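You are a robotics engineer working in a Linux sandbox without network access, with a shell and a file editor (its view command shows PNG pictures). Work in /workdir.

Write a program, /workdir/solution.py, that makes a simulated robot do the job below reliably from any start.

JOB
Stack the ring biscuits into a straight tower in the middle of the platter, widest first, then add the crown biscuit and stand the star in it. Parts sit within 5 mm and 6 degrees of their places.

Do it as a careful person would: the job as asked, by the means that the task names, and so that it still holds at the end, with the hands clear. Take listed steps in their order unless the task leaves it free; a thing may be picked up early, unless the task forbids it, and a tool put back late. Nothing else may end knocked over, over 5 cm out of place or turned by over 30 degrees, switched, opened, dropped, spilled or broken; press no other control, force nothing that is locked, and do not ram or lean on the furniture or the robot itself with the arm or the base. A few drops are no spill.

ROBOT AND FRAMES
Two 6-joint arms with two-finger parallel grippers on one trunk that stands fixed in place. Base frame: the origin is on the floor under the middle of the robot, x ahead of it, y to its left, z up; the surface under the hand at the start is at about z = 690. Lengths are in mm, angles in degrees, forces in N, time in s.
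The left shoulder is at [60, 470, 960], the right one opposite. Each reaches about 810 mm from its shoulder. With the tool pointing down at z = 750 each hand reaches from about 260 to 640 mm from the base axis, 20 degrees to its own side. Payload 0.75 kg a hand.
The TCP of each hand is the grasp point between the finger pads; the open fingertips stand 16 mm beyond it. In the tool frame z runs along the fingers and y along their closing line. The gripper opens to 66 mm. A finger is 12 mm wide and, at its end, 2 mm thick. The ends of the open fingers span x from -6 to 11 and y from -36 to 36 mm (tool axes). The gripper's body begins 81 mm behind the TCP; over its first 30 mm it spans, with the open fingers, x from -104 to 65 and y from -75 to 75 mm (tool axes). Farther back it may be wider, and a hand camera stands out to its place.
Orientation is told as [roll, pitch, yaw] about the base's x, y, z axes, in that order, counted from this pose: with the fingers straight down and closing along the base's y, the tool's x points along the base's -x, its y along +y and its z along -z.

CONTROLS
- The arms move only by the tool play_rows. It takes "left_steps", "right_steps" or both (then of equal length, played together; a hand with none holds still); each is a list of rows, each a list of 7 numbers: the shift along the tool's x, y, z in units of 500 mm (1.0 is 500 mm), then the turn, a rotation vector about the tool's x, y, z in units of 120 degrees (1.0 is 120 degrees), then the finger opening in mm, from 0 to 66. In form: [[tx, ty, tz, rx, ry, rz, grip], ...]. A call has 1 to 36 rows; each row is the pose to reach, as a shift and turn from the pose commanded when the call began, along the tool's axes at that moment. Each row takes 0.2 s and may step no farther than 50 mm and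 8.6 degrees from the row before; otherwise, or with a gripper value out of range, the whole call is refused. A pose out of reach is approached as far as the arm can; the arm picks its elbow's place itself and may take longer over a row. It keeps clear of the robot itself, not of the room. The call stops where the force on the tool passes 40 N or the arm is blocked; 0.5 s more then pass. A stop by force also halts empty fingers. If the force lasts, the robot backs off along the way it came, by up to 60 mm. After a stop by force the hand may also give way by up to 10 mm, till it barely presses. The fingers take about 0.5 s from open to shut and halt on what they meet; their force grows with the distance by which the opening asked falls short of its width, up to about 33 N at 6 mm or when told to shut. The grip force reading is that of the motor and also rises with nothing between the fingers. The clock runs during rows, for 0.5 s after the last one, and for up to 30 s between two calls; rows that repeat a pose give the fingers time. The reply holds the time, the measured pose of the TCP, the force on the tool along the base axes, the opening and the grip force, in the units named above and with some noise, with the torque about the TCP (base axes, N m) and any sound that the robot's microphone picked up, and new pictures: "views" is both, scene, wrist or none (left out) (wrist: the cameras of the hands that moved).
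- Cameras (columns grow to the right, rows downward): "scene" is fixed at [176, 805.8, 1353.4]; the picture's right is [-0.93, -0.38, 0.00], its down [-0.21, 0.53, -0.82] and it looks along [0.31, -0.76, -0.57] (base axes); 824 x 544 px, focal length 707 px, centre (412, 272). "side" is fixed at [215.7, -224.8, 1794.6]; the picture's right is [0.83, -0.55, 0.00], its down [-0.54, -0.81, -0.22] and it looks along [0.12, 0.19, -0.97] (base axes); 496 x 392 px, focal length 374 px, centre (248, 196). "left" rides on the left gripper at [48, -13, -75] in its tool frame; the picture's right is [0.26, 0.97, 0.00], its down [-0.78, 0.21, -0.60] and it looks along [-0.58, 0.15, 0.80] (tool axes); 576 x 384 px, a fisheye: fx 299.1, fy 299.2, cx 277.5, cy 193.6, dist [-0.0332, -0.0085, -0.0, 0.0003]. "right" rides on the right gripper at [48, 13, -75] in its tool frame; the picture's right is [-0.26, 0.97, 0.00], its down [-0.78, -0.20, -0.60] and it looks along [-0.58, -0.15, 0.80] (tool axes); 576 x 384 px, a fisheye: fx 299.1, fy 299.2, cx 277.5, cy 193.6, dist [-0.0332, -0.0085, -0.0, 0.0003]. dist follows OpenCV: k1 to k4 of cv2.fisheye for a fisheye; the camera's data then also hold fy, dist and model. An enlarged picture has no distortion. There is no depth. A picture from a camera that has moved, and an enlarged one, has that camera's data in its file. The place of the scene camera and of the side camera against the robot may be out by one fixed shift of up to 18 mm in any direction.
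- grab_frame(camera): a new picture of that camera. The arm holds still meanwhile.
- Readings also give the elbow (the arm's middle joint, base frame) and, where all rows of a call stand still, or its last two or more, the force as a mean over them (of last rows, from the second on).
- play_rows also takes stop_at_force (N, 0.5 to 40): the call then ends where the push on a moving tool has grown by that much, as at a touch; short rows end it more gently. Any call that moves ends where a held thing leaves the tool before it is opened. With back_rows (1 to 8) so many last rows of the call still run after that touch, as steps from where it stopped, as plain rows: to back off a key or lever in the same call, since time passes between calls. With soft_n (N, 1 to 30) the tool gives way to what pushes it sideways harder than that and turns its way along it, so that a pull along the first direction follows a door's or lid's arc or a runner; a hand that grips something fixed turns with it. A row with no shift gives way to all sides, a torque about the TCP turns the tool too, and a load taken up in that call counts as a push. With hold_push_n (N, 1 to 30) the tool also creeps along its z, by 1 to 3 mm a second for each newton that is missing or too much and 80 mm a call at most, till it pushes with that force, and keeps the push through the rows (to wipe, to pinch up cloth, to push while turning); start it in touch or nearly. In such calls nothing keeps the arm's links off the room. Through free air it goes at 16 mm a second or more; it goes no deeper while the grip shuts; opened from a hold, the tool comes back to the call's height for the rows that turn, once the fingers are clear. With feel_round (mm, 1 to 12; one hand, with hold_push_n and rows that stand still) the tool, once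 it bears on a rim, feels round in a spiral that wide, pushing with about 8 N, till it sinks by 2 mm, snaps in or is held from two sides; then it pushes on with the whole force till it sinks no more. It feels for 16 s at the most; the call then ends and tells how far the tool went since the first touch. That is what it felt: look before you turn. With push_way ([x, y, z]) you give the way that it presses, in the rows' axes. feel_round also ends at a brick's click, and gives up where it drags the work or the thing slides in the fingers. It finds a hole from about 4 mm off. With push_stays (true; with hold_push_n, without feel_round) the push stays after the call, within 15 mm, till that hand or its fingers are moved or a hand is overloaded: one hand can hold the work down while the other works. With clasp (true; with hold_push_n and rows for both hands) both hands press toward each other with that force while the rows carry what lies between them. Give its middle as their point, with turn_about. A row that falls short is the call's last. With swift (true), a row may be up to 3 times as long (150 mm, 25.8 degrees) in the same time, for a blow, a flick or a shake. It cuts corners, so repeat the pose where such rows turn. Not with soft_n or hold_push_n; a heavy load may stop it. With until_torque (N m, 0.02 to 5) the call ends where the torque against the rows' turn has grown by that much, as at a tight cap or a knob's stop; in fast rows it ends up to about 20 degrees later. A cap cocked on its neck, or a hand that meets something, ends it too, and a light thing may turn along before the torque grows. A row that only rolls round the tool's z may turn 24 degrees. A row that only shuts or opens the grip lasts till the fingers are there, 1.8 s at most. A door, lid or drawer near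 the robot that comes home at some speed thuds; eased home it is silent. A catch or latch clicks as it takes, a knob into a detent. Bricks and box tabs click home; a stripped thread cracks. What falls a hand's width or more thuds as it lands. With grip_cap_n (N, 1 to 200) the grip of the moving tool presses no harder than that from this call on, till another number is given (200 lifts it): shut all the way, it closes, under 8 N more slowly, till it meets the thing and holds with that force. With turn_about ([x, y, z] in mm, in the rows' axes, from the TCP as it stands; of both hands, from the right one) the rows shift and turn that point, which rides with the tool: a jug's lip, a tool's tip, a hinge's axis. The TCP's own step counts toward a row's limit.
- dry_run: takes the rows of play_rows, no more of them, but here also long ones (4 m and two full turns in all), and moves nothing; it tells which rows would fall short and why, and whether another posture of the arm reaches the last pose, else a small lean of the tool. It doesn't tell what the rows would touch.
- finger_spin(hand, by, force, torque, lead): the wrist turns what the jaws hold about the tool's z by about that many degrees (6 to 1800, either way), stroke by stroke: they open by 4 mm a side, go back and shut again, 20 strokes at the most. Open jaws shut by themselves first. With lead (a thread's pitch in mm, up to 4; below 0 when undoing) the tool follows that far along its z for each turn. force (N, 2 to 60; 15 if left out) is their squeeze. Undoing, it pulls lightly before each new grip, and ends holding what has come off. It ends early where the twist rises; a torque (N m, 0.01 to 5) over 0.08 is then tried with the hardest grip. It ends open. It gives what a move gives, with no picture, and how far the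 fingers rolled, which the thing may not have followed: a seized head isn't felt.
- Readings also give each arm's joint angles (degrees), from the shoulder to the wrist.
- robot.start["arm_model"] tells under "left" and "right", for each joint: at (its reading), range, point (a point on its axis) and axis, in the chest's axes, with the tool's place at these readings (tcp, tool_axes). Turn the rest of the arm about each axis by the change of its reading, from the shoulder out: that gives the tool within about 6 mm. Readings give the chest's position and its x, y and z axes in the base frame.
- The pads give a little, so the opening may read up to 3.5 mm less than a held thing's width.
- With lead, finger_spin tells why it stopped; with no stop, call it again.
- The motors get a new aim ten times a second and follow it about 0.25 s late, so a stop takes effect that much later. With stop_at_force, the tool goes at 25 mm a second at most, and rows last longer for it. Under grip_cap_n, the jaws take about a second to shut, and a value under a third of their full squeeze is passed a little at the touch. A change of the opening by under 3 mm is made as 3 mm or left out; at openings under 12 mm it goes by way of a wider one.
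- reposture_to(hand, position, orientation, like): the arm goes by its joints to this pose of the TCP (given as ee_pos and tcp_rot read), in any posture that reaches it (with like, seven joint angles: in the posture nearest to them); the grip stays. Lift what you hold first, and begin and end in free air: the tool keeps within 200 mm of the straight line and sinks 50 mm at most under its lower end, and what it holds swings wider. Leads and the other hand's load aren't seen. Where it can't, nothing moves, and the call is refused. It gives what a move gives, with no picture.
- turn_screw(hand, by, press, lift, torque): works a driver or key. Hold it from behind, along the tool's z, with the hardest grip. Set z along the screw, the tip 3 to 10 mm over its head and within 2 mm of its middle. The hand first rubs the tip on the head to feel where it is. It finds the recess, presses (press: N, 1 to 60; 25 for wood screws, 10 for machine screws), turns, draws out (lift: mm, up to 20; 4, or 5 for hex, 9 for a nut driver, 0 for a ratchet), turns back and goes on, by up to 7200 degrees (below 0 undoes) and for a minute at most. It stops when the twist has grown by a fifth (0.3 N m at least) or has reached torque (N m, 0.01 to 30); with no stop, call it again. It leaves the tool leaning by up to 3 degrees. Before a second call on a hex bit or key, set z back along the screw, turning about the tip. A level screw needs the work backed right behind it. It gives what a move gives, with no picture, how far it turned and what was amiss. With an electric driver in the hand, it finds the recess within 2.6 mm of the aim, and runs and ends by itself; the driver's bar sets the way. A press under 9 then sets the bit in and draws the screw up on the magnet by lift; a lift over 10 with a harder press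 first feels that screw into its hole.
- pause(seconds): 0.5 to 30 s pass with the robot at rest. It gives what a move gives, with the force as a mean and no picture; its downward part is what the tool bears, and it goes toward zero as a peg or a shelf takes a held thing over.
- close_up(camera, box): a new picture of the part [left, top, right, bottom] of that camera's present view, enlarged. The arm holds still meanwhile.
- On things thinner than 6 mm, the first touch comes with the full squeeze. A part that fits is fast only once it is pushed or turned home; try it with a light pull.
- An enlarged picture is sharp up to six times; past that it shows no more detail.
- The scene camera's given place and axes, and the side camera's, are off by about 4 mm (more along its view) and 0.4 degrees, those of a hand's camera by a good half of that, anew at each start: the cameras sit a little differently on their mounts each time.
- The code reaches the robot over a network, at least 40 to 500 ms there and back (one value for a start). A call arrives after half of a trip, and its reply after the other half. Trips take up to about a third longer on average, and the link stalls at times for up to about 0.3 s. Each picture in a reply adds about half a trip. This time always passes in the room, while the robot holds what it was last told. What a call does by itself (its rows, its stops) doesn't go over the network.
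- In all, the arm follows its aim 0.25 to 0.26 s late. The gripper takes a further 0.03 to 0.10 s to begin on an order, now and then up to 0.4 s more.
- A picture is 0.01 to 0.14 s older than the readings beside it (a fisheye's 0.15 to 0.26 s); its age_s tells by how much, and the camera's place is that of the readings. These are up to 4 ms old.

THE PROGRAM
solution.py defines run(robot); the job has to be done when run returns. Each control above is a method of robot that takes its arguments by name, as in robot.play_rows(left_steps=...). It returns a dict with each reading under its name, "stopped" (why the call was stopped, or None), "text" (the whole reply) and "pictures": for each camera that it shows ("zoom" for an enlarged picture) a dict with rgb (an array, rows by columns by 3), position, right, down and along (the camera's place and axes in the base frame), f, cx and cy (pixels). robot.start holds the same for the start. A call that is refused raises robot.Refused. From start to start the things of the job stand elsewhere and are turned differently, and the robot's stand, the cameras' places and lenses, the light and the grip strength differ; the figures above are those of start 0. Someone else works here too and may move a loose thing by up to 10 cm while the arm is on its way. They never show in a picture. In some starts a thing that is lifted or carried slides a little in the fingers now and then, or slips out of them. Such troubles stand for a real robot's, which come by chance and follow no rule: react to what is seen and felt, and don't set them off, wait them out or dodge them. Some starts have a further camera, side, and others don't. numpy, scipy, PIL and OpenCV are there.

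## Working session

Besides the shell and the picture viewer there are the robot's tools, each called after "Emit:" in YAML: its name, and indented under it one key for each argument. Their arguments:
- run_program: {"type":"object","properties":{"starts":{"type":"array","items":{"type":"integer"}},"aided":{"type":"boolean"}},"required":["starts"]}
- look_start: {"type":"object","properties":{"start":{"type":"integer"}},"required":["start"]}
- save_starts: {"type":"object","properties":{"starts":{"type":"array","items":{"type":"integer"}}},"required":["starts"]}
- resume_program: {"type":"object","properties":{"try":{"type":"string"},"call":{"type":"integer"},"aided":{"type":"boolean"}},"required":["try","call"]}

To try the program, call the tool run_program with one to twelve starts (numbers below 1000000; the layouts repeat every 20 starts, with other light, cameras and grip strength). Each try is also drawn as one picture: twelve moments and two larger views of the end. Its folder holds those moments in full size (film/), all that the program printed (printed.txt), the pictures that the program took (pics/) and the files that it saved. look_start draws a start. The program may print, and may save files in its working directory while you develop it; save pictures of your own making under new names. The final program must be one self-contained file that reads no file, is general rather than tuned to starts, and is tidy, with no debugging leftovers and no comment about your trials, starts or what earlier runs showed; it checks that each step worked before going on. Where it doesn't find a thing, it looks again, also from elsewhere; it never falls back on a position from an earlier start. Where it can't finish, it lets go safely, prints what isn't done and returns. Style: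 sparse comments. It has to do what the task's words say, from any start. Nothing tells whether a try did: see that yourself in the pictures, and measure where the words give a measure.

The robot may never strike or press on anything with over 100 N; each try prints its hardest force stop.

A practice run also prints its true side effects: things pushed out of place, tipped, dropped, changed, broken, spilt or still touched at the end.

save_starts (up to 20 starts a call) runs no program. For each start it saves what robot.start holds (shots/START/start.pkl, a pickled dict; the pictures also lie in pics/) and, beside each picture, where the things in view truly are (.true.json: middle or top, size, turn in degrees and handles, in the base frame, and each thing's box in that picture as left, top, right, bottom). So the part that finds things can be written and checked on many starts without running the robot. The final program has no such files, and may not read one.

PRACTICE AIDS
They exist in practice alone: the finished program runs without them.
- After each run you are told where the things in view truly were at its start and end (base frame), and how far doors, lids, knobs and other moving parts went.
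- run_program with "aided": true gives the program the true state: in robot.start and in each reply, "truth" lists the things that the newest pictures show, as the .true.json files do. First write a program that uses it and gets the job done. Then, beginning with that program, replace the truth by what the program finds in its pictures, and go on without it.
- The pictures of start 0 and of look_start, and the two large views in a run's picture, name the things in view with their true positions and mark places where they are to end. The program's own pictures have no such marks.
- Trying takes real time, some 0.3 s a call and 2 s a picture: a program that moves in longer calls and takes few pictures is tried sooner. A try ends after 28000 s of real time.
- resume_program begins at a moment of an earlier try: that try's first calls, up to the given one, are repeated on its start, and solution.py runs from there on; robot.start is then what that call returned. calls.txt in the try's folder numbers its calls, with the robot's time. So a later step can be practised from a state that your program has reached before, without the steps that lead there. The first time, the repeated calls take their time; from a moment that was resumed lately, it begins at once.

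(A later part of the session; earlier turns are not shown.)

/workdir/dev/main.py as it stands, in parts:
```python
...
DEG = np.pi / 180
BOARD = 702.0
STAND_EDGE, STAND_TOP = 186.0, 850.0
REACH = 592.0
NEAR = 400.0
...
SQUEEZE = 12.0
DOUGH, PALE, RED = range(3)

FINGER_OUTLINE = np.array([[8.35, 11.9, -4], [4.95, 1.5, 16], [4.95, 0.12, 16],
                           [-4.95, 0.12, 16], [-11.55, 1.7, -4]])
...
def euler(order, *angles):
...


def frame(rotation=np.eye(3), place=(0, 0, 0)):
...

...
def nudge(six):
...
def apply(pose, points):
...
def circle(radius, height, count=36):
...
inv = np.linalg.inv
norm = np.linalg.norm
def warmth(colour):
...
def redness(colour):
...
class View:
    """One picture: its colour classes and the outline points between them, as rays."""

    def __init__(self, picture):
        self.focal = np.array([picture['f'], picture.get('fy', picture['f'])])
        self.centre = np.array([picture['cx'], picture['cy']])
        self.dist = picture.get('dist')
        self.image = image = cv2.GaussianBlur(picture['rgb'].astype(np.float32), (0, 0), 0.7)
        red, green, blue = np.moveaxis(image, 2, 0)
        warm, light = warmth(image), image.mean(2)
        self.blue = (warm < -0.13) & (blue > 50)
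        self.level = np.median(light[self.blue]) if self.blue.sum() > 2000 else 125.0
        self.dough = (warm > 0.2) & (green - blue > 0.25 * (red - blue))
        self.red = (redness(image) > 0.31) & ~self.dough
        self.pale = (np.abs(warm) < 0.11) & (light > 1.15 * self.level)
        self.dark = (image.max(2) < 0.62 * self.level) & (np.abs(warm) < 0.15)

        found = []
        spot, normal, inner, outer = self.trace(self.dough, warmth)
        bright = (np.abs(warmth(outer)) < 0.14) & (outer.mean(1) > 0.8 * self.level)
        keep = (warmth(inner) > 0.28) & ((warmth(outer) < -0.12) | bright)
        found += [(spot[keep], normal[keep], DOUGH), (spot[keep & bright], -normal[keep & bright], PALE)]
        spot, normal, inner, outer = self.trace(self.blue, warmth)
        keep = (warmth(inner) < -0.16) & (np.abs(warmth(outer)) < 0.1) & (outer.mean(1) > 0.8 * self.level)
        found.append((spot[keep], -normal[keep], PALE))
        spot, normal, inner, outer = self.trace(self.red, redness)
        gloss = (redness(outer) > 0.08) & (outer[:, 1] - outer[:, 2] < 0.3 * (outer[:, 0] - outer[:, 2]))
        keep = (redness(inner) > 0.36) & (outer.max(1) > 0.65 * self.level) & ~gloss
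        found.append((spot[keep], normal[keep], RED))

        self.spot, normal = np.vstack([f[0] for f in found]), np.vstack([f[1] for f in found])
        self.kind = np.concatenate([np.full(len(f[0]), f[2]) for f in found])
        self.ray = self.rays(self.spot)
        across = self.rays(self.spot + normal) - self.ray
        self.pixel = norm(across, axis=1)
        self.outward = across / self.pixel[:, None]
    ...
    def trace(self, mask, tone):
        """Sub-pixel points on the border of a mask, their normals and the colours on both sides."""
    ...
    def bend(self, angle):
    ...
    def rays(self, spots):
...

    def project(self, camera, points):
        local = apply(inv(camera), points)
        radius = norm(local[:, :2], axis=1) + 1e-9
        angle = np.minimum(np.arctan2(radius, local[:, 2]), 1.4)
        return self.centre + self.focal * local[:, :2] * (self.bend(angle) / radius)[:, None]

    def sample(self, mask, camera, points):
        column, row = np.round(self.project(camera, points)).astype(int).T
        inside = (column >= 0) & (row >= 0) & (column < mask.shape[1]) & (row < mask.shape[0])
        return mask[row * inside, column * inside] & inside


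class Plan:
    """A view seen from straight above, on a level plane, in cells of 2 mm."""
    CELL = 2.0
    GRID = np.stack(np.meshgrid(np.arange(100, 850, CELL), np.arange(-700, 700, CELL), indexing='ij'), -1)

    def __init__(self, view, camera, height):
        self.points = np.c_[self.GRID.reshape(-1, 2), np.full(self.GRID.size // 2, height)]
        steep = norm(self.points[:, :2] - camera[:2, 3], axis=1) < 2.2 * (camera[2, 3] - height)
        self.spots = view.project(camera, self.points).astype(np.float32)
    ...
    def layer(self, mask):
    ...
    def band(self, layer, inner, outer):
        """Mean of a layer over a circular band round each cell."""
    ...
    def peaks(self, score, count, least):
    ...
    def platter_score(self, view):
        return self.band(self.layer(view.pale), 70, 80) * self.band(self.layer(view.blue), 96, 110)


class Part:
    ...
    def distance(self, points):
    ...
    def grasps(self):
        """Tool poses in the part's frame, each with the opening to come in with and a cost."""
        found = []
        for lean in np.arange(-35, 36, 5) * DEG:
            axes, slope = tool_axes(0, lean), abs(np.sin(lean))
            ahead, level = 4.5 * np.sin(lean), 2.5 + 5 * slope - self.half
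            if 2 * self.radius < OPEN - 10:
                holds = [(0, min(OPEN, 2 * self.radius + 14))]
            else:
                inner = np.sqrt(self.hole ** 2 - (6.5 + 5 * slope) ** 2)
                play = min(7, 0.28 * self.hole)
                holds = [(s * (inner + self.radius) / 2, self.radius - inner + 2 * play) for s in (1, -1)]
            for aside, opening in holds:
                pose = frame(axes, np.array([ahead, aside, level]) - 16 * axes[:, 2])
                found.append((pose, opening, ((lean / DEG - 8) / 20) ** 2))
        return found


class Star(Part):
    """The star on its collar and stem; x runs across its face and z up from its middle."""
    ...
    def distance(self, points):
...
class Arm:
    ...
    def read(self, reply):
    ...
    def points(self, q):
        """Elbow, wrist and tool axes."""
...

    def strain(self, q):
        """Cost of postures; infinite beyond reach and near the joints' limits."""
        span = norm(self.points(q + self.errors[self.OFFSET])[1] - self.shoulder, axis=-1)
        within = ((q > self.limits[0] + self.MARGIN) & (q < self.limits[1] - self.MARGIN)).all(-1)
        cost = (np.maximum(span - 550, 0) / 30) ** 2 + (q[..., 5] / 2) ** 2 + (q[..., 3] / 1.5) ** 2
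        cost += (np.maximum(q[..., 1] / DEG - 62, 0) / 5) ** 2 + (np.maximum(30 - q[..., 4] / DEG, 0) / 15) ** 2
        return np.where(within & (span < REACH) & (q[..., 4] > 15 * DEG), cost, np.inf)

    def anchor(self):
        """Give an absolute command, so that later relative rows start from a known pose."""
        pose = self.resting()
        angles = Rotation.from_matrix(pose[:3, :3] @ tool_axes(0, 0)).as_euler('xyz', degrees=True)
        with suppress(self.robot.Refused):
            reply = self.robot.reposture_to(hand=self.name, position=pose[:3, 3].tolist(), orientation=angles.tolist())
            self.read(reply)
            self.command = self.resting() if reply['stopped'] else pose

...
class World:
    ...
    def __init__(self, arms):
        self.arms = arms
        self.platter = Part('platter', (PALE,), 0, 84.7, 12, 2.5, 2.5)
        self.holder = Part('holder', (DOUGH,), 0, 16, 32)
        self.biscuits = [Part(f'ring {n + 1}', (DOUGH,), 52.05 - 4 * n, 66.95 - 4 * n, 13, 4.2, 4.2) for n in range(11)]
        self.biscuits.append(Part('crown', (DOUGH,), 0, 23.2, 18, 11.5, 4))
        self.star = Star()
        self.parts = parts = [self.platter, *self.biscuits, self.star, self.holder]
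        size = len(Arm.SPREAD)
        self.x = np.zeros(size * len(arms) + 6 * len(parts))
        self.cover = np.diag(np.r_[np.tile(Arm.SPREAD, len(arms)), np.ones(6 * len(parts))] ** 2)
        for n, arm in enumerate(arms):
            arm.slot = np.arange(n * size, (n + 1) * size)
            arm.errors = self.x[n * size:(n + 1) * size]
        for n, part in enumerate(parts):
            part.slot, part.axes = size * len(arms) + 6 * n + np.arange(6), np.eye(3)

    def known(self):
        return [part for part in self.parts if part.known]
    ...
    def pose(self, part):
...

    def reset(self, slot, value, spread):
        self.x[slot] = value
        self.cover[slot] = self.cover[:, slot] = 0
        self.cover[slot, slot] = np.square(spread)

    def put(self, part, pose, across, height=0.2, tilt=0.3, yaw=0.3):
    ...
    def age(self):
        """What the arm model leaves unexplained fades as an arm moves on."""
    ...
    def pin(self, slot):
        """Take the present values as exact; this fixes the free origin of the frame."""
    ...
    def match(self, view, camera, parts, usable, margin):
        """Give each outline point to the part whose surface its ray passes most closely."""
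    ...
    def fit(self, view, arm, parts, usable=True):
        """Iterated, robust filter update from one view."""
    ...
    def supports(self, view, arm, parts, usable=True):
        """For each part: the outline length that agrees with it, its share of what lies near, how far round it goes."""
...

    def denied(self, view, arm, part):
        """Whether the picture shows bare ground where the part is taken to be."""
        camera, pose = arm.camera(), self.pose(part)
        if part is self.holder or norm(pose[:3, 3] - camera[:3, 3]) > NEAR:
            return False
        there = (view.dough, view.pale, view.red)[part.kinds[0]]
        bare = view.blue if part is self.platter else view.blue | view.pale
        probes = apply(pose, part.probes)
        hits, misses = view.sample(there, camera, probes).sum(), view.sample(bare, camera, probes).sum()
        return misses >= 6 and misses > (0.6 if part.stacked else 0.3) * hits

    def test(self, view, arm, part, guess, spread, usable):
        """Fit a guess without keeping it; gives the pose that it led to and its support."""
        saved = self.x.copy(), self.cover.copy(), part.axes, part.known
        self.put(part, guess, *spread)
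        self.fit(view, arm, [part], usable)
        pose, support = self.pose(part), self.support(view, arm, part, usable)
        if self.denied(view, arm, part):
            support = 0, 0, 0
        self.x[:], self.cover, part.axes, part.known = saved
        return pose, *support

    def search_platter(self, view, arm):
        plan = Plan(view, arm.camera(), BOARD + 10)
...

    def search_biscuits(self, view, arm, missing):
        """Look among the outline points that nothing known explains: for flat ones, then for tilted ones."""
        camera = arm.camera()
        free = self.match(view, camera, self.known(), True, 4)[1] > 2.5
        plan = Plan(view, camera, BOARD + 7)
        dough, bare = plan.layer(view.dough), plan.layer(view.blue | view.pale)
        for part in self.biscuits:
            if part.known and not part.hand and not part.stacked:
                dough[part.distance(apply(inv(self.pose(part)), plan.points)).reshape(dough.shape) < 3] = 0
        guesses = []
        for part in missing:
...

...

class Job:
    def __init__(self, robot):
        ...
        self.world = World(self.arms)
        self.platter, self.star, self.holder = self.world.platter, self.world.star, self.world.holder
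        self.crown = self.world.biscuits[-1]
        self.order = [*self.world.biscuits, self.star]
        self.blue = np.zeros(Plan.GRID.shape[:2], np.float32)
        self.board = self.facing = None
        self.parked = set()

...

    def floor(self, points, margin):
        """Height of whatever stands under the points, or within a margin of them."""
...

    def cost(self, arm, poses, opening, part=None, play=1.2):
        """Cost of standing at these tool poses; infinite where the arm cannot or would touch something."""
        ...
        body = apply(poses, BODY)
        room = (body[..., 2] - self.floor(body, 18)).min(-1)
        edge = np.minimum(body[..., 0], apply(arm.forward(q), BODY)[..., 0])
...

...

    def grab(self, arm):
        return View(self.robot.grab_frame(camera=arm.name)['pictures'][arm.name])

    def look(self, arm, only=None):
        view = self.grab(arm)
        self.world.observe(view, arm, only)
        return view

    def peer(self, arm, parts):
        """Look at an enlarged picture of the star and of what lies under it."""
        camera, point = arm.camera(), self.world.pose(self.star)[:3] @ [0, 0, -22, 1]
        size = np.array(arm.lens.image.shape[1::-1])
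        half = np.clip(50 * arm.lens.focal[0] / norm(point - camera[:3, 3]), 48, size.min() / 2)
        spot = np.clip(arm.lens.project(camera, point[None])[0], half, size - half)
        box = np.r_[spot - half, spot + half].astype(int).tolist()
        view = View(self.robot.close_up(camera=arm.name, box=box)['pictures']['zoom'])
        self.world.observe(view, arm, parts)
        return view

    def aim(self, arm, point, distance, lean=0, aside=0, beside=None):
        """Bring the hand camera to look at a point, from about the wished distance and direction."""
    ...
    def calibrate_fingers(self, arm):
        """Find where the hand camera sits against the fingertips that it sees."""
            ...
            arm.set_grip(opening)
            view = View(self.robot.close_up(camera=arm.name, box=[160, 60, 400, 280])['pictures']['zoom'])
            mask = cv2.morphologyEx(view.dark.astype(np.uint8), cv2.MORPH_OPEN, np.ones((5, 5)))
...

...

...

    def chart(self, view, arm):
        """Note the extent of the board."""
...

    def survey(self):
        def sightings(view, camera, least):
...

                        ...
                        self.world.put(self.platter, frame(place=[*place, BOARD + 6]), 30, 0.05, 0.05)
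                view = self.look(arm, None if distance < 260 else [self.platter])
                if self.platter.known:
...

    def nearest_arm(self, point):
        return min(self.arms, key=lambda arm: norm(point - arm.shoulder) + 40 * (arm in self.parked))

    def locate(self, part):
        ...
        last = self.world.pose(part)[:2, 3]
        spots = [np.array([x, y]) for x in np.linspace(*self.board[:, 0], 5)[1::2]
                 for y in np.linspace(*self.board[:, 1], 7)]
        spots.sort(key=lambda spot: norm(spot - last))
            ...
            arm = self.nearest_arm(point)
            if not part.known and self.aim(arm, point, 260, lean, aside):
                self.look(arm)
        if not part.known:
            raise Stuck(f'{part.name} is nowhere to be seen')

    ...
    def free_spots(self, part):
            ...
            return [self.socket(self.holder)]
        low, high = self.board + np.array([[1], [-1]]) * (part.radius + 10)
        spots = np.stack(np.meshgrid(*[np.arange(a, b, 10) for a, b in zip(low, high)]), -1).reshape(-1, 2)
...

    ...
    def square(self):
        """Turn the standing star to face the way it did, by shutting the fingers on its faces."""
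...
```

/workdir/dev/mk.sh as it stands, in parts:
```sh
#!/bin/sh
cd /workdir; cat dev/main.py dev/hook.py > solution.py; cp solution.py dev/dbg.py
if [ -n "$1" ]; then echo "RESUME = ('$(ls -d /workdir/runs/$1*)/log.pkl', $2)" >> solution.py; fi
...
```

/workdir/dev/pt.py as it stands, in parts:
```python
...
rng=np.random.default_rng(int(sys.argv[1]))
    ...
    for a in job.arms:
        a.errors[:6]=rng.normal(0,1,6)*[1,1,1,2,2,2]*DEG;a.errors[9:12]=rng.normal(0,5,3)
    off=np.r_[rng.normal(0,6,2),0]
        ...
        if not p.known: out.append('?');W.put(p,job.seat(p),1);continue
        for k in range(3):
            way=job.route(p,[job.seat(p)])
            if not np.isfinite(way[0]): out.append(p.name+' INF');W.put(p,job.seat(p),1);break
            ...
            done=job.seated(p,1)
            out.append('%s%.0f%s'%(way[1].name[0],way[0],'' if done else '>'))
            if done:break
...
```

```bash
cd /workdir/dev; cat > st.py <<'E'
import sys,glob,re,numpy as np,pickle
np.set_printoptions(precision=2,suppress=True,linewidth=200)
for run in sorted(sum([glob.glob('../runs/%s*'%a) for a in sys.argv[1:]],[])):
    G={};last=None;att=[]
    for l in open(run+'/dbg.txt'):
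        m=re.match(r'\[\s*(\d+)\s+\d+s\]\s+(glide|settle|travel) (\w+) (.*)',l)
        if not m: continue
        n,k,h=int(m[1]),m[2],m[3]
        v=[np.array(x.split(),float) for x in re.findall(r'\[([^\]]*)\]',m[4])]
        e=v[1] if k=='travel' else v[0]
        if k=='settle': att.append(n-last)
        last=n
        G.setdefault(k,[]).append(e[:3])
    print(run[-11:],*['%s rms %s p95 %.1f'%(k,np.sqrt(np.mean(np.square(G[k]),0)),np.percentile(np.linalg.norm(G[k],axis=1),95)) for k in sorted(G) if k!='travel'],np.bincount(att))
E
python st.py 017 018
```

```text
017_start22 glide rms [0.91 0.72 1.63] p95 3.2 settle rms [0.78 0.69 0.99] p95 2.1 [15 21  8  4  0  0  0  0  1]
017_start23 glide rms [0.9  0.72 1.29] p95 3.4 settle rms [0.7  0.64 0.57] p95 1.6 [18 17  3  2]
017_start32 glide rms [0.96 0.93 1.52] p95 4.0 settle rms [0.76 0.83 0.64] p95 2.1 [20 26  7  2  0  0  1]
018_start24 glide rms [0.79 0.81 1.13] p95 2.7 settle rms [0.66 0.66 0.72] p95 2.1 [20 22  4]
018_start25 glide rms [0.75 0.87 1.04] p95 2.4 settle rms [0.64 0.75 0.63] p95 2.0 [15 16  2]
018_start26 glide rms [0.81 0.77 1.23] p95 2.3 settle rms [0.59 0.53 0.72] p95 1.6 [20 20  4  1  0  1]
018_start27 glide rms [1.08 0.83 1.46] p95 2.9 settle rms [1.11 0.77 0.81] p95 2.5 [10 19  8  3  2  1]
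018_start29 glide rms [0.88 0.89 1.2 ] p95 2.7 settle rms [0.75 0.78 0.82] p95 2.1 [12 18  5  5  0  0  1]
018_start31 glide rms [1.01 0.96 1.44] p95 3.3 settle rms [0.77 0.71 0.71] p95 2.1 [18 12  9  1]
018_start36 glide rms [1.18 0.57 1.65] p95 3.3 settle rms [0.86 0.49 1.1 ] p95 1.9 [1 1 1]
018_start38 glide rms [0.84 0.78 1.16] p95 3.1 settle rms [0.76 0.62 0.76] p95 2.1 [35 28  8  1  1  1]
```

```bash
cd /workdir; sed -n '/^\[294 /,$p' runs/017_start23/dbg.txt | grep -v "look\|ring [2-9]" | cut -c1-190;  sed -n '/^\[336 /,$p' runs/018_start24/dbg.txt | grep -v "look\|ring [2-9]" | cut -c1-190
```

```text
[294   544s]   glide right [ 0.5 -1.  -1.2 -0.1  0.  -0.5] [-6.6 -4.5  2.9]
[295   544s]   peer left [47.9 71.7 61.1] rel [ 0.  -1.4 24.6] [-0.2  0.2] yaw 89 true [([560.0, -12.0, 878.0], 0, 89.0), ([561.0, -12.0, 865.0], 0, 179.0)]
[296   544s]   peer right [20.2 56.3 55.6] rel [-0.3 -1.1 24.8] [-0.   0.2] yaw 89 true [([560.0, -12.0, 878.0], 0, 89.0), ([561.0, -12.0, 865.0], 0, 179.0)]
[296   544s]   settle right [ 0.5 -0.7 -1.  -0.2 -0.  -0.3] [-6.6 -4.5  2.9]
[297   549s]   travel left [350. 450. 980.] [ 0.2 -0.9  1.8  0.2 -0.3 -0.2]
[298   551s]   grip right 18 17.7 0.1
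[299   554s]   glide right [ 0.3  0.4  0.3 -0.  -0.1 -0. ] [ 0.2  0.3 -2.7]
[300   558s]   travel right [502.  -31.2 950.8] [-0.4  1.2  0.  -0.  -0.2  0.2]
[302   558s]   peer right [84.4 68.9 88.9] rel [-0.1  0.1 24.5] [-1.  -0.1] yaw 88 true [([561.0, -12.0, 878.0], 0, 89.0), ([561.0, -12.0, 865.0], 0, 179.0)]
[303   562s]   travel right [517.1 -55.3 950.3] [ 0.6  0.2  0.2  0.2 -0.1 -0.3]
[305   562s]   peer right [78.  68.4 83.3] rel [-0.2  0.1 24.4] [-0.8 -0.2] yaw 88 true [([561.0, -12.0, 878.0], 0, 89.0), ([561.0, -12.0, 865.0], 0, 179.0)]
[305   562s] PLACED star
[305   562s]     star known [551.3 -15.8 890.4] tilt 0.8 ('true', [561.0, -12.0, 878.0], 0, [846.0, 909.0])
[306   568s]   travel right [ 350. -450.  980.] [-0.1  0.1  0.2 -0.2 -0.2  0.3]
[306   568s] END cpu 29
[306   568s]     platter known [550.4 -14.6 708.3] tilt 0.2 
[306   568s]     ring 1 known [550.8 -14.4 719.6] tilt 0.2 ('true', [559.0, -10.0, 720.0], 0, [714.0, 727.0])
[306   568s]     ring 10 known [550.3 -15.8 837.2] tilt 0.3 ('true', [560.0, -11.0, 837.0], 0, [830.0, 843.0])
[306   568s]     ring 11 known [550.6 -16.4 850.3] tilt 0.2 ('true', [560.0, -12.0, 850.0], 0, [843.0, 856.0])
[306   568s]     crown known [551.4 -16.  865.9] tilt 0.4 ('true', [561.0, -12.0, 865.0], 0, [856.0, 874.0])
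[306   568s]     star known [551.3 -15.8 890.4] tilt 0.8 ('true', [561.0, -12.0, 878.0], 0, [846.0, 909.0])
[306   568s]     holder known [ 463.5 -383.3  718. ] tilt 0.0 
[336   619s]   glide right [-0.6 -0.9  0.7  0.1 -0.2  0.1] [0.4 0.1 2.6]
[337   619s]   peer left [45.3 65.2 50. ] rel [ 0.4 -0.5 26.5] [-0.5 -0.2] yaw 90 true [([409.0, -62.0, 880.0], 1, 90.0), ([408.0, -62.0, 865.0], 0, -109.0)]
[338   619s]   peer right [30.9 79.6 66.7] rel [ 0.5 -0.3 26.6] [-0.5 -0. ] yaw 90 true [([409.0, -62.0, 880.0], 1, 90.0), ([408.0, -62.0, 865.0], 0, -109.0)]
[338   619s]   settle right [-0.5 -0.6  0.8  0.  -0.5  0.1] [0.4 0.1 2.6]
[339   624s]   travel left [350. 450. 980.] [ 0.2 -1.   1.6  0.1 -0.4 -0. ]
[340   626s]   grip right 18 17.6 0.0
[341   630s]   glide right [-0.3 -0.7 -0.2 -0.  -0.1 -0.2] [ 1.2  1.4 -3.2]
[342   633s]   travel right [365.6 -79.4 962.5] [ 0.4 -0.3  1.2 -0.1  0.1 -0. ]
[344   633s]   peer right [86.9 71.5 94.4] rel [ 0.2 -0.3 24.3] [-1.7 -0.4] yaw 90 true [([408.0, -63.0, 878.0], 0, 90.0), ([408.0, -62.0, 865.0], 0, -109.0)]
[345   638s]   travel right [393.1 -93.4 968.6] [-0.3 -0.4  1.8 -0.2 -0.1  0.1]
[347   638s]   peer right [63.8 90.8 77.8] rel [ 0.5 -0.2 23.9] [-1.1 -0.3] yaw 90 true [([408.0, -63.0, 878.0], 0, 90.0), ([408.0, -62.0, 865.0], 0, -109.0)]
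[347   638s] PLACED star
[347   638s]     star known [408.7 -63.1 889.7] tilt 1.1 ('true', [408.0, -63.0, 878.0], 0, [846.0, 909.0])
[348   643s]   travel right [ 350. -450.  980.] [ 0.5 -0.1  0.3  0.   0.   0.2]
[348   643s] END cpu 27
[348   643s]     platter known [409.4 -61.  708.3] tilt 0.1 
[348   643s]     ring 1 known [407.5 -60.1 720. ] tilt 0.2 ('true', [407.0, -59.0, 720.0], 0, [714.0, 727.0])
[348   643s]     ring 10 known [408.1 -62.2 837.1] tilt 0.2 ('true', [408.0, -61.0, 837.0], 0, [830.0, 843.0])
[348   643s]     ring 11 known [409.2 -61.6 850.1] tilt 0.2 ('true', [409.0, -61.0, 850.0], 0, [843.0, 856.0])
[348   643s]     crown known [408.2 -62.9 865.8] tilt 0.2 ('true', [408.0, -62.0, 865.0], 0, [856.0, 874.0])
[348   643s]     star known [408.7 -63.1 889.7] tilt 1.1 ('true', [408.0, -63.0, 878.0], 0, [846.0, 909.0])
[348   643s]     holder known [ 330.7 -430.5  718. ] tilt 0.0 
```

```bash
cd /workdir; cp dev/main.py dev/main_v4.py; python - <<'E'
s=open('dev/main.py').read()
def rep(a,b,n=1):
    global s
    assert s.count(a)==n,(a,s.count(a))
    s=s.replace(a,b)
def between(a,b):
    return s[s.index(a):s.index(b)]

rep("REACH = 592.0","REACH = 599.0")
rep("DOUGH, PALE, RED = range(3)\n","DOUGH, PALE, RED = range(3)\nBOARD_COLOUR = np.array([94, 130, 159], np.float32)\n")

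# colour balance
rep('''    """One picture: its colour classes and the outline points between them, as rays."""

    def __init__(self, picture):''','''    """One picture, balanced on the board's blue: its colour classes and the outline points between them."""

    def __init__(self, picture, tint=1):''')
rep(between("        self.image = image = cv2.Gauss","        found = []\n        spot, normal, inner, outer = self.trace(self.dough"),
'''        image = cv2.GaussianBlur(picture['rgb'].astype(np.float32), (0, 0), 0.7)
        board = (warmth(image * tint) < -0.15) & (image[..., 2] > 60)
        self.tint = BOARD_COLOUR / np.median(image[board], 0) if board.mean() > 0.05 else tint
        self.image = image = image * self.tint
        red, green, blue = np.moveaxis(image, 2, 0)
        warm, light = warmth(image), image.mean(2)
        self.blue = (warm < -0.13) & (blue > 50)
        self.dough = (warm > 0.2) & (green - blue > 0.25 * (red - blue))
        self.red = (redness(image) > 0.31) & ~self.dough
        self.pale = (np.abs(warm) < 0.11) & (light > 147)
        self.dark = (image.max(2) < 79) & (np.abs(warm) < 0.15)
        self.board = (warm < -0.18) & (light > 80)
        self.bare = self.board | (cv2.erode(self.pale.astype(np.uint8), np.ones((5, 5))) > 0)

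''')
rep("(outer.mean(1) > 0.8 * self.level)","(outer.mean(1) > 102)",2)
rep("(outer.max(1) > 0.65 * self.level)","(outer.max(1) > 83)")
rep(between("    def project(self, camera","class Plan:"),'''    def project(self, camera, points):
        local = apply(inv(camera), points)
        radius = norm(local[..., :2], axis=-1, keepdims=True) + 1e-9
        angle = np.minimum(np.arctan2(radius, local[..., 2:]), 1.4)
        return self.centre + self.focal * local[..., :2] * self.bend(angle) / radius

    def sample(self, layer, camera, points, outside=False):
        column, row = np.moveaxis(np.round(self.project(camera, points)).astype(int), -1, 0)
        inside = (column >= 0) & (row >= 0) & (column < layer.shape[1]) & (row < layer.shape[0])
        return np.where(inside, layer[row * inside, column * inside], outside)


''')
rep("for lean in np.arange(-35, 36, 5) * DEG:","for lean in np.arange(-35, 46, 5) * DEG:")
rep(between("    def strain(self","    def anchor"),'''    def strain(self, q):
        """Cost of postures; infinite beyond reach and near the joints' limits."""
        span = np.maximum(*[norm(self.points(q + shift)[1] - self.shoulder, axis=-1)
                            for shift in (0, self.errors[self.OFFSET])])
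        within = ((q > self.limits[0] + self.MARGIN) & (q < self.limits[1] - self.MARGIN)).all(-1)
        cost = (np.maximum(span - 550, 0) / 30) ** 2 + (np.maximum(span - 588, 0) / 5) ** 2
        cost += (np.maximum(q[..., 1] / DEG - 62, 0) / 5) ** 2 + (np.maximum(30 - q[..., 4] / DEG, 0) / 15) ** 2
        cost += (q[..., 3] / 1.5) ** 2 + (q[..., 5] / 2) ** 2
        return np.where(within & (span < REACH) & (q[..., 4] > 15 * DEG), cost, np.inf)

''')
open('dev/main.py','w').write(s)
p=open('dev/pt.py').read()
p=p.replace("        for k in range(3):\n","""        if MOVE and p.hole and p.radius>45:
            for _ in range(50):
                c=W.pose(p)[:2,3]+rng.normal(0,40,2)
                if norm(c-W.pose(p)[:2,3])<100 and all(norm(c-W.pose(o)[:2,3])>o.radius+p.radius+5 for o in W.known() if o is not p) and (c>job.board[0]+p.radius).all() and (c<job.board[1]-p.radius).all():
                    W.put(p,frame(place=[*c,708.5]),1);break
        for k in range(3):
""").replace("rng=np","MOVE=int(sys.argv[1])>=100\nrng=np")
p=p.replace("out.append('%s%.0f%s'%(way[1].name[0],way[0],'' if done else '>'))","out.append('%s%.0f%s%s'%(way[1].name[0],way[0],'/%.0f'%(np.arcsin(way[2][0,2])/DEG) if not -.3<way[2][0,2]<.6 else '','' if done else '>'))")
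p=p.replace("rng.normal(0,1,6)*[1,1,1,2,2,2]","rng.normal(0,1,6)*[1,2,2,2,2,2]")
open('dev/pt.py','w').write(p)
E
cd dev; python pt.py 0 & python pt.py 100 12 16 18 3 8 12 16 18 16 12 > /tmp/o; wait; cat /tmp/o
```

```text
0 [511.  -4.] l2 r2 r1 l2 r1 l1 l2 l1 r1 r3 l4 l1 r5/40 keep 2 turn 4 2s
1 [464.  49.] l1 r2 r1 l0 r2 l0 l0 l0 l0 r4 l2 l0 r4/40 keep 1 turn 1 3s
2 [502. -64.] l5 r0 r0 l5 r0 l4 r4 r0 r0 r2 l6 r1 r2 keep 1 turn 1 2s
3 [559.   2.] l4 r4 r3 l4 r3 l3 l4 l3 r3 r5 l5 l4 r12/60 keep 4 turn 11 2s
4 [401. -68.] l2 r0 r0 l2 r0 l1 r1 r1 r0 r2 l7/-35 r5/-25 r2 keep 0 turn 1 3s
5 [414.  47.] l1 r1 r0 l0 r1 l0 l0 l0 l0 r3 l4/-25 r5 r3 keep 0 turn 1 3s
6 [445. -53.] l2 r0 r0 l2 r0 l1 l2 r0 r0 r2 l4 r3 r2 keep 0 turn 1 3s
7 [452. -24.] l2 r0 r0 l2 r0 l1 l2 r0 r0 r2 l3 r2 r2 keep 1 turn 1 3s
8 [547. -11.] l3 r3 r2 l3 r2 l2 l3 l2 r2 r4 l4 l3 r7/50 keep 2 turn 7 2s
9 [456. -56.] l3 r0 r0 l3 r0 l2 l3 r0 r0 r2 l4 r3/-20 r2 keep 0 turn 1 3s
10 [454.  58.] l1 r2 r1 l0 r2 l0 l0 l0 l0 r4 l3 l1 r5/40 keep 1 turn 1 3s
11 [440.  83.] l1 l1 r2 l0 r3 l0 l0 l0 l0 r5 l4/-25 l3 r6/40 keep 2 turn 1 3s
12 [554. 104.] l1 r0> l3 r2> l4 l1 r0> l2 l0 l1 l1 l1 r1> l1 l3 l1 r11/60 keep inf turn 3 14s
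13 [451.  49.] l1 r2 r1 l0 r1 l0 l0 l0 l0 r3 l3 l1 r4/40 keep 1 turn 1 3s
14 [451.  95.] l1 l1 r3 l0 r3 l0 l0 l0 l0 r5 l2 l1 r7/50 keep 1 turn 1 3s
15 [503.  -6.] l2 r1 r1 l2 r1 l1 l2 l1 r1 r3 l3 l1 r4/40 keep 1 turn 3 3s
16 [566.  30.] l2 r5 r4 l3 r4 l2 l3 l2 l3 r6/40 l4 l2 r5/50 keep inf turn 8 2s
17 [464.  46.] l1 r2 r1 l1 r2 l0 l0 l0 l0 r4 l2 l0 r5/40 keep 1 turn 1 3s
18 [510.  97.] l1 l2 r6/40 l0 r6/40 l0 l0 l0 l0 r7/40 l2 l0 r14/60 keep 6 turn 1 3s
19 [461.  43.] l1 r1 r1 l0 r1 l0 l0 l0 l0 r3 l3 l0 r4 keep 2 turn 1 3s
12 [562.  78.] l2 r0> l4 r10/45 l1 r0> l4 l1 l1 l1 l1 r1> l1 l3 l1 r8/50 keep inf turn 4 12s
16 [557.  33.] l3 r4 r3 l2 r3 l1 l2 l2 l2 r5 l4 l2 r11/60 keep 3 turn 6 2s
18 [512.  90.] l1 l3 r6/40 l0 r6/40 l0 l0 l0 l0 r7/40 l2 l0 r11/60 keep 3 turn 1 2s
3 [560.  -3.] l4 r4 r3 l4 r3 l3 l4 l3 r3 r5 l5 l3 r11/60 keep 3 turn 11 2s
8 [560. -11.] l4 r4 r3 l4 r3 l3 l4 l3 r3 r5 l5 l4/40 r11/60 keep 3 turn 11 2s
12 [555.  91.] l1 r0> l4 r1> l5 l1 r0> l3 l1 l1 l1 l1 r0> l1 l3 l1 r9/50 keep inf turn 4 14s
16 [558.  38.] l2 r5 r4 l2 r4 l1 l2 l2 l2 r6/40 l4 l2 r5/50 keep inf turn 6 2s
18 [497.  95.] l1 r8/40 r7/40 l0 r6/40 l0 l0 l0 l0 r7/40 l2 l0 r12/60 keep 4 turn 1 3s
16 [552.  40.] l2 r6 r5 l2 r5 l2 l2 l1 l2 r7/40 l4 l2 r6/50 keep inf turn 6 2s
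12 [568.  95.] l1 l4 r3> l3 l1 r0> l2 l0 l1 l1 l1 r0> l1 l3 l1 r11/60 keep inf turn 4 11s
```

```bash
cd /workdir; cat > dev/ed.py <<'E'
s=open('/workdir/dev/main.py').read()
def rep(a,b,n=1):
    global s
    assert s.count(a)==n,(a,s.count(a))
    s=s.replace(a,b)
def between(a,b):
    i=s.index(a)
    return s[i:s.index(b,i)]
def swap(a,b,new):
    rep(between(a,b),new)
def save():
    open('/workdir/dev/main.py','w').write(s)
E
python - <<'E'
exec(open('/workdir/dev/ed.py').read())
floor=between("    def floor(self, points","    def cost(self, arm")
rep(floor,'')
floor=floor.replace("self.world.","self.")
chart=between("    def chart(self, view","    def survey(self)")
rep(chart,'')
chart=chart.replace("view.blue","view.board")
rep("self.floor(","self.world.floor(",2)
rep("""        self.blue = np.zeros(Plan.GRID.shape[:2], np.float32)
        self.board = self.facing = None
""","""        self.facing = None
""")
rep("""            part.slot, part.axes = size * len(arms) + 6 * n + np.arange(6), np.eye(3)
""","""            part.slot, part.axes = size * len(arms) + 6 * n + np.arange(6), np.eye(3)
        self.blue, self.board = np.zeros(Plan.GRID.shape[:2], np.float32), None
""")
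rep("    def reset(self, slot",chart+floor+"    def reset(self, slot")
rep("np.linspace(*self.board[:, 0], 5)","np.linspace(*self.world.board[:, 0], 5)")
rep("np.linspace(*self.board[:, 1], 7)","np.linspace(*self.world.board[:, 1], 7)")
rep("low, high = self.board + ","low, high = self.world.board + ")

swap("    def denied(self","    def test(self",'''    def denied(self, view, arm, part):
        """Whether the picture shows bare ground where the part is taken to be."""
        camera, pose = arm.camera(), self.pose(part)
        if part is self.holder or norm(pose[:3, 3] - camera[:3, 3]) > NEAR:
            return False
        probes = apply(pose, part.probes)
        hits = view.sample((view.dough, view.pale, view.red)[part.kinds[0]], camera, probes).sum()
        misses = view.sample(view.board if part is self.platter else view.bare, camera, probes).sum()
        return misses >= 6 and misses > 0.3 * hits

    def vanished(self, view, arm):
        """The parts that are not where they were; of the tower only the top is in doubt."""
        gone = []
        buried = [part for part in self.parts if part.stacked][:-1]
        for part, (length, share, _) in self.supports(view, arm, self.known()).items():
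            if part.hand or part in buried or share > 0.75 and length > 2 * part.radius:
                continue
            misfit = part.hole and not part.stacked and share < 0.6 and length > 4 * part.radius * share
            if misfit or self.denied(view, arm, part):
                gone.append(part)
        return gone

''')
swap("    def search_biscuits(self","class Job:",'''    def unexplained(self, view, arm):
        return self.match(view, arm.camera(), self.known(), True, 4)[1] > 2.5

    def search_flat(self, view, arm, missing):
        """Look for biscuits that lie flat on the board."""
        camera, free = arm.camera(), self.unexplained(view, arm)
        plan = Plan(view, camera, BOARD + 7)
        dough, bare = plan.layer(view.dough), plan.layer(view.blue | view.pale)
        for part in self.biscuits:
            if part.known and not part.hand and not part.stacked:
                dough[part.distance(apply(inv(self.pose(part)), plan.points)).reshape(dough.shape) < 3] = 0
        guesses = []
        for part in missing:
            score = plan.band(dough - bare, part.hole + 1, part.radius - 1)
            score += 0.5 * plan.band(bare - dough, part.radius + 3, part.radius + 9)
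            score += 0.5 * (plan.band(bare - dough, part.hole - 9, part.hole - 3) if part.hole else score / 2)
            guesses += [(value, place, part) for value, place in plan.peaks(score, 2, 0.6)
                        if norm([*place, BOARD] - camera[:3, 3]) < NEAR
                        and (np.abs(np.clip(place, *self.board) - place) < 20).all()]
        for _, place, part in sorted(guesses, key=lambda guess: -guess[0]):
            if not part.known:
                guess, spread = frame(place=[*place, BOARD + part.half]), (4, 0.2, 0.3)
                pose, _, share, around = self.test(view, arm, part, guess, spread, free)
                if around > 0.6 and share > 0.75:
                    yield part, pose, spread
                    free &= self.unexplained(view, arm)

    def rests(self, part, pose):
        """Whether a part at this pose lies on the table, the board or another part."""
        hull = apply(pose, part.hull)
        gaps = [p.distance(apply(inv(self.pose(p)), hull)).min() for p in self.known() if not p.hand]
        return -8 < min(gaps, default=9) and -17 < min(gaps + [hull[:, 2].min() - BOARD]) < 6

    def search_fallen(self, view, arm, part, spot):
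        """Match a biscuit's outline against the many ways in which it could lie round a spot."""
        camera, free = arm.camera(), self.unexplained(view, arm)
        column, row = view.spot[free & (view.kind == DOUGH) & (view.breadth > 0.012)].astype(int).T
        apart = np.ones(view.dough.shape, np.uint8)
        apart[row, column] = 0
        apart = cv2.distanceTransform(apart, cv2.DIST_L2, 5) / view.focal[0]
        core = circle(part.radius - 7.3, 0, 24)

        def score(six, blur):
            line = apply(nudge(six), core)
            sight = line - camera[:3, 3]
            across = np.cross(sight, np.roll(line, 1, 1) - np.roll(line, -1, 1))
            across *= 7.3 / norm(across, axis=-1, keepdims=True)
            gaps = view.sample(apart, camera, np.array([line + across, line - across]), 1) * norm(sight, axis=-1)
            return np.exp(-(gaps / blur) ** 2).sum((0, 2)) - 2 * view.sample(view.bare, camera, line).sum(1)

        random = np.random.default_rng(0)
        six = random.normal(0, 1, (15000, 6)) * [60, 60, 0, 0.4, 0.4, 0] + [*spot, 0, 0, 0, 0]
        line = apply(nudge(six), core)
        six[:, 2] = (self.floor(line, -6) - line[..., 2]).max(1) + part.half
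        for blur in (6, 5, 4, 3, 2.5, 2):
            best = six[np.argsort(-score(six, blur))[:60]]
            six = np.repeat(best, 50, 0) + random.normal(0, 0.7 * blur, (3000, 6)) * [1, 1, 1, 0.025, 0.025, 0]
        for guess in nudge(best[::20]):
            pose, length, share, _ = self.test(view, arm, part, guess, (4, 5, 8), free)
            if share > 0.75 and length > 1.8 * part.radius and self.rests(part, pose):
                yield part, pose, (4, 5, 8)
                return

    def search_star(self, view, arm):
        """At first the star stands in its holder; later it may stand in the crown too, or lie anywhere."""
        camera, tests = arm.camera(), []
        ways = [(p, self.pose(p)[2, 3] + p.half + Star.SEAT, 0) for p in (self.holder, self.biscuits[-1])
                if p.known and (p.stacked or p is self.holder)]
        ways = ways + [(None, BOARD + 5, 90)] if self.holder.known else [(None, BOARD + 48, 0)]
        for base, height, tilt in ways:
            plan = Plan(view, camera, height)
            for _, place in plan.peaks(plan.band(plan.layer(view.red), 0, 14), 1, 0.2):
                near = norm(place - self.pose(base)[:2, 3]) < 20 if base else norm(place - camera[:2, 3]) < 220
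                spread = (6, 8, 15, 15) if tilt else (6, 0.3, 0.5, 25)
                for yaw in range(0, 360 if tilt else 180, 24 if tilt else 45) if near else ():
                    guess = frame(euler('ZX', yaw * DEG, tilt * DEG), [*place, height])
                    tests.append((*self.test(view, arm, self.star, guess, spread, True), spread))
        if tests:
            pose, length, share, _, spread = max(tests, key=lambda test: test[1])
            if length > 60 and share > 0.7:
                yield self.star, pose, spread
                if not self.holder.known:
                    yield self.holder, frame(place=[*pose[:2, 3], BOARD + 16]), (1,)

    def search(self, view, arm, sought):
        if not self.platter.known:
            yield from self.search_platter(view, arm)
        missing = [part for part in self.biscuits if not part.known]
        if missing:
            yield from self.search_flat(view, arm, missing)
        if sought and sought[0] in self.biscuits and not sought[0].known:
            yield from self.search_fallen(view, arm, *sought)
        if not self.star.known:
            yield from self.search_star(view, arm)

    def observe(self, view, arm, only=None, sought=None):
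        """Update from a hand camera's view; unless only some parts count, drop what has gone and look for it."""
        self.age()
        x, cover = self.x.copy(), self.cover.copy()
        self.fit(view, arm, [p for p in self.known() if only is None or p in only])
        if only:
            return
        gone, found = self.vanished(view, arm), []
        for part in gone:
            if self.platter.known or not part.stacked:
                part.known = part.stacked = False
        for part, pose, spread in self.search(view, arm, sought):
            self.put(part, pose, *spread)
            found.append((part, pose, spread))
        if gone or found:
            self.x[:], self.cover = x, cover
            for part, pose, spread in found:
                self.put(part, pose, *spread)
            self.fit(view, arm, self.known())


''')
swap("    def grab(self","    def peer(self",'''    def grab(self, arm):
        arm.lens = View(self.robot.grab_frame(camera=arm.name)['pictures'][arm.name], arm.lens.tint)
        return arm.lens

    def zoom(self, arm, box):
        return View(self.robot.close_up(camera=arm.name, box=box)['pictures']['zoom'], arm.lens.tint)

    def look(self, arm, only=None, sought=None):
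        view = self.grab(arm)
        self.world.observe(view, arm, only, sought)
        return view

''')
rep("""        box = np.r_[spot - half, spot + half].astype(int).tolist()
        view = View(self.robot.close_up(camera=arm.name, box=box)['pictures']['zoom'])
""","""        view = self.zoom(arm, np.r_[spot - half, spot + half].astype(int).tolist())
""")
rep("view = View(self.robot.close_up(camera=arm.name, box=[160, 60, 400, 280])['pictures']['zoom'])","view = self.zoom(arm, [160, 60, 400, 280])")
swap("                view = self.look(arm, None if distance","    def nearest_arm",'''                self.look(arm, [self.platter])
                if self.platter.known:
                    point = self.world.pose(self.platter)[:3, 3]
            self.world.chart(arm.lens, arm)
            self.world.observe(arm.lens, arm)
            calibrated = False
            for ahead, aside in ((-130, 150), (-60, 330), (70, 330)):
                if self.aim(arm, point + [ahead, aside * arm.side, 0], 300):
                    self.world.chart(self.grab(arm), arm)
                    self.world.observe(arm.lens, arm)
                    calibrated = calibrated or self.calibrate_fingers(arm)
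        self.world.pin(np.r_[self.platter.slot[:2], self.arms[0].slot[0]])

''')
rep("""            if not part.known and self.aim(arm, point, 260, lean, aside):
                self.look(arm)
""","""            if not part.known and self.aim(arm, point, 260, lean, aside):
                self.look(arm, sought=(part, spot))
""")
save()
E
grep -n "level" dev/main.py
```

```text
221:    """A view seen from straight above, on a level plane, in cells of 2 mm."""
293:            ahead, level = 4.5 * np.sin(lean), 2.5 + 5 * slope - self.half
301:                pose = frame(axes, np.array([ahead, aside, level]) - 16 * axes[:, 2])
```

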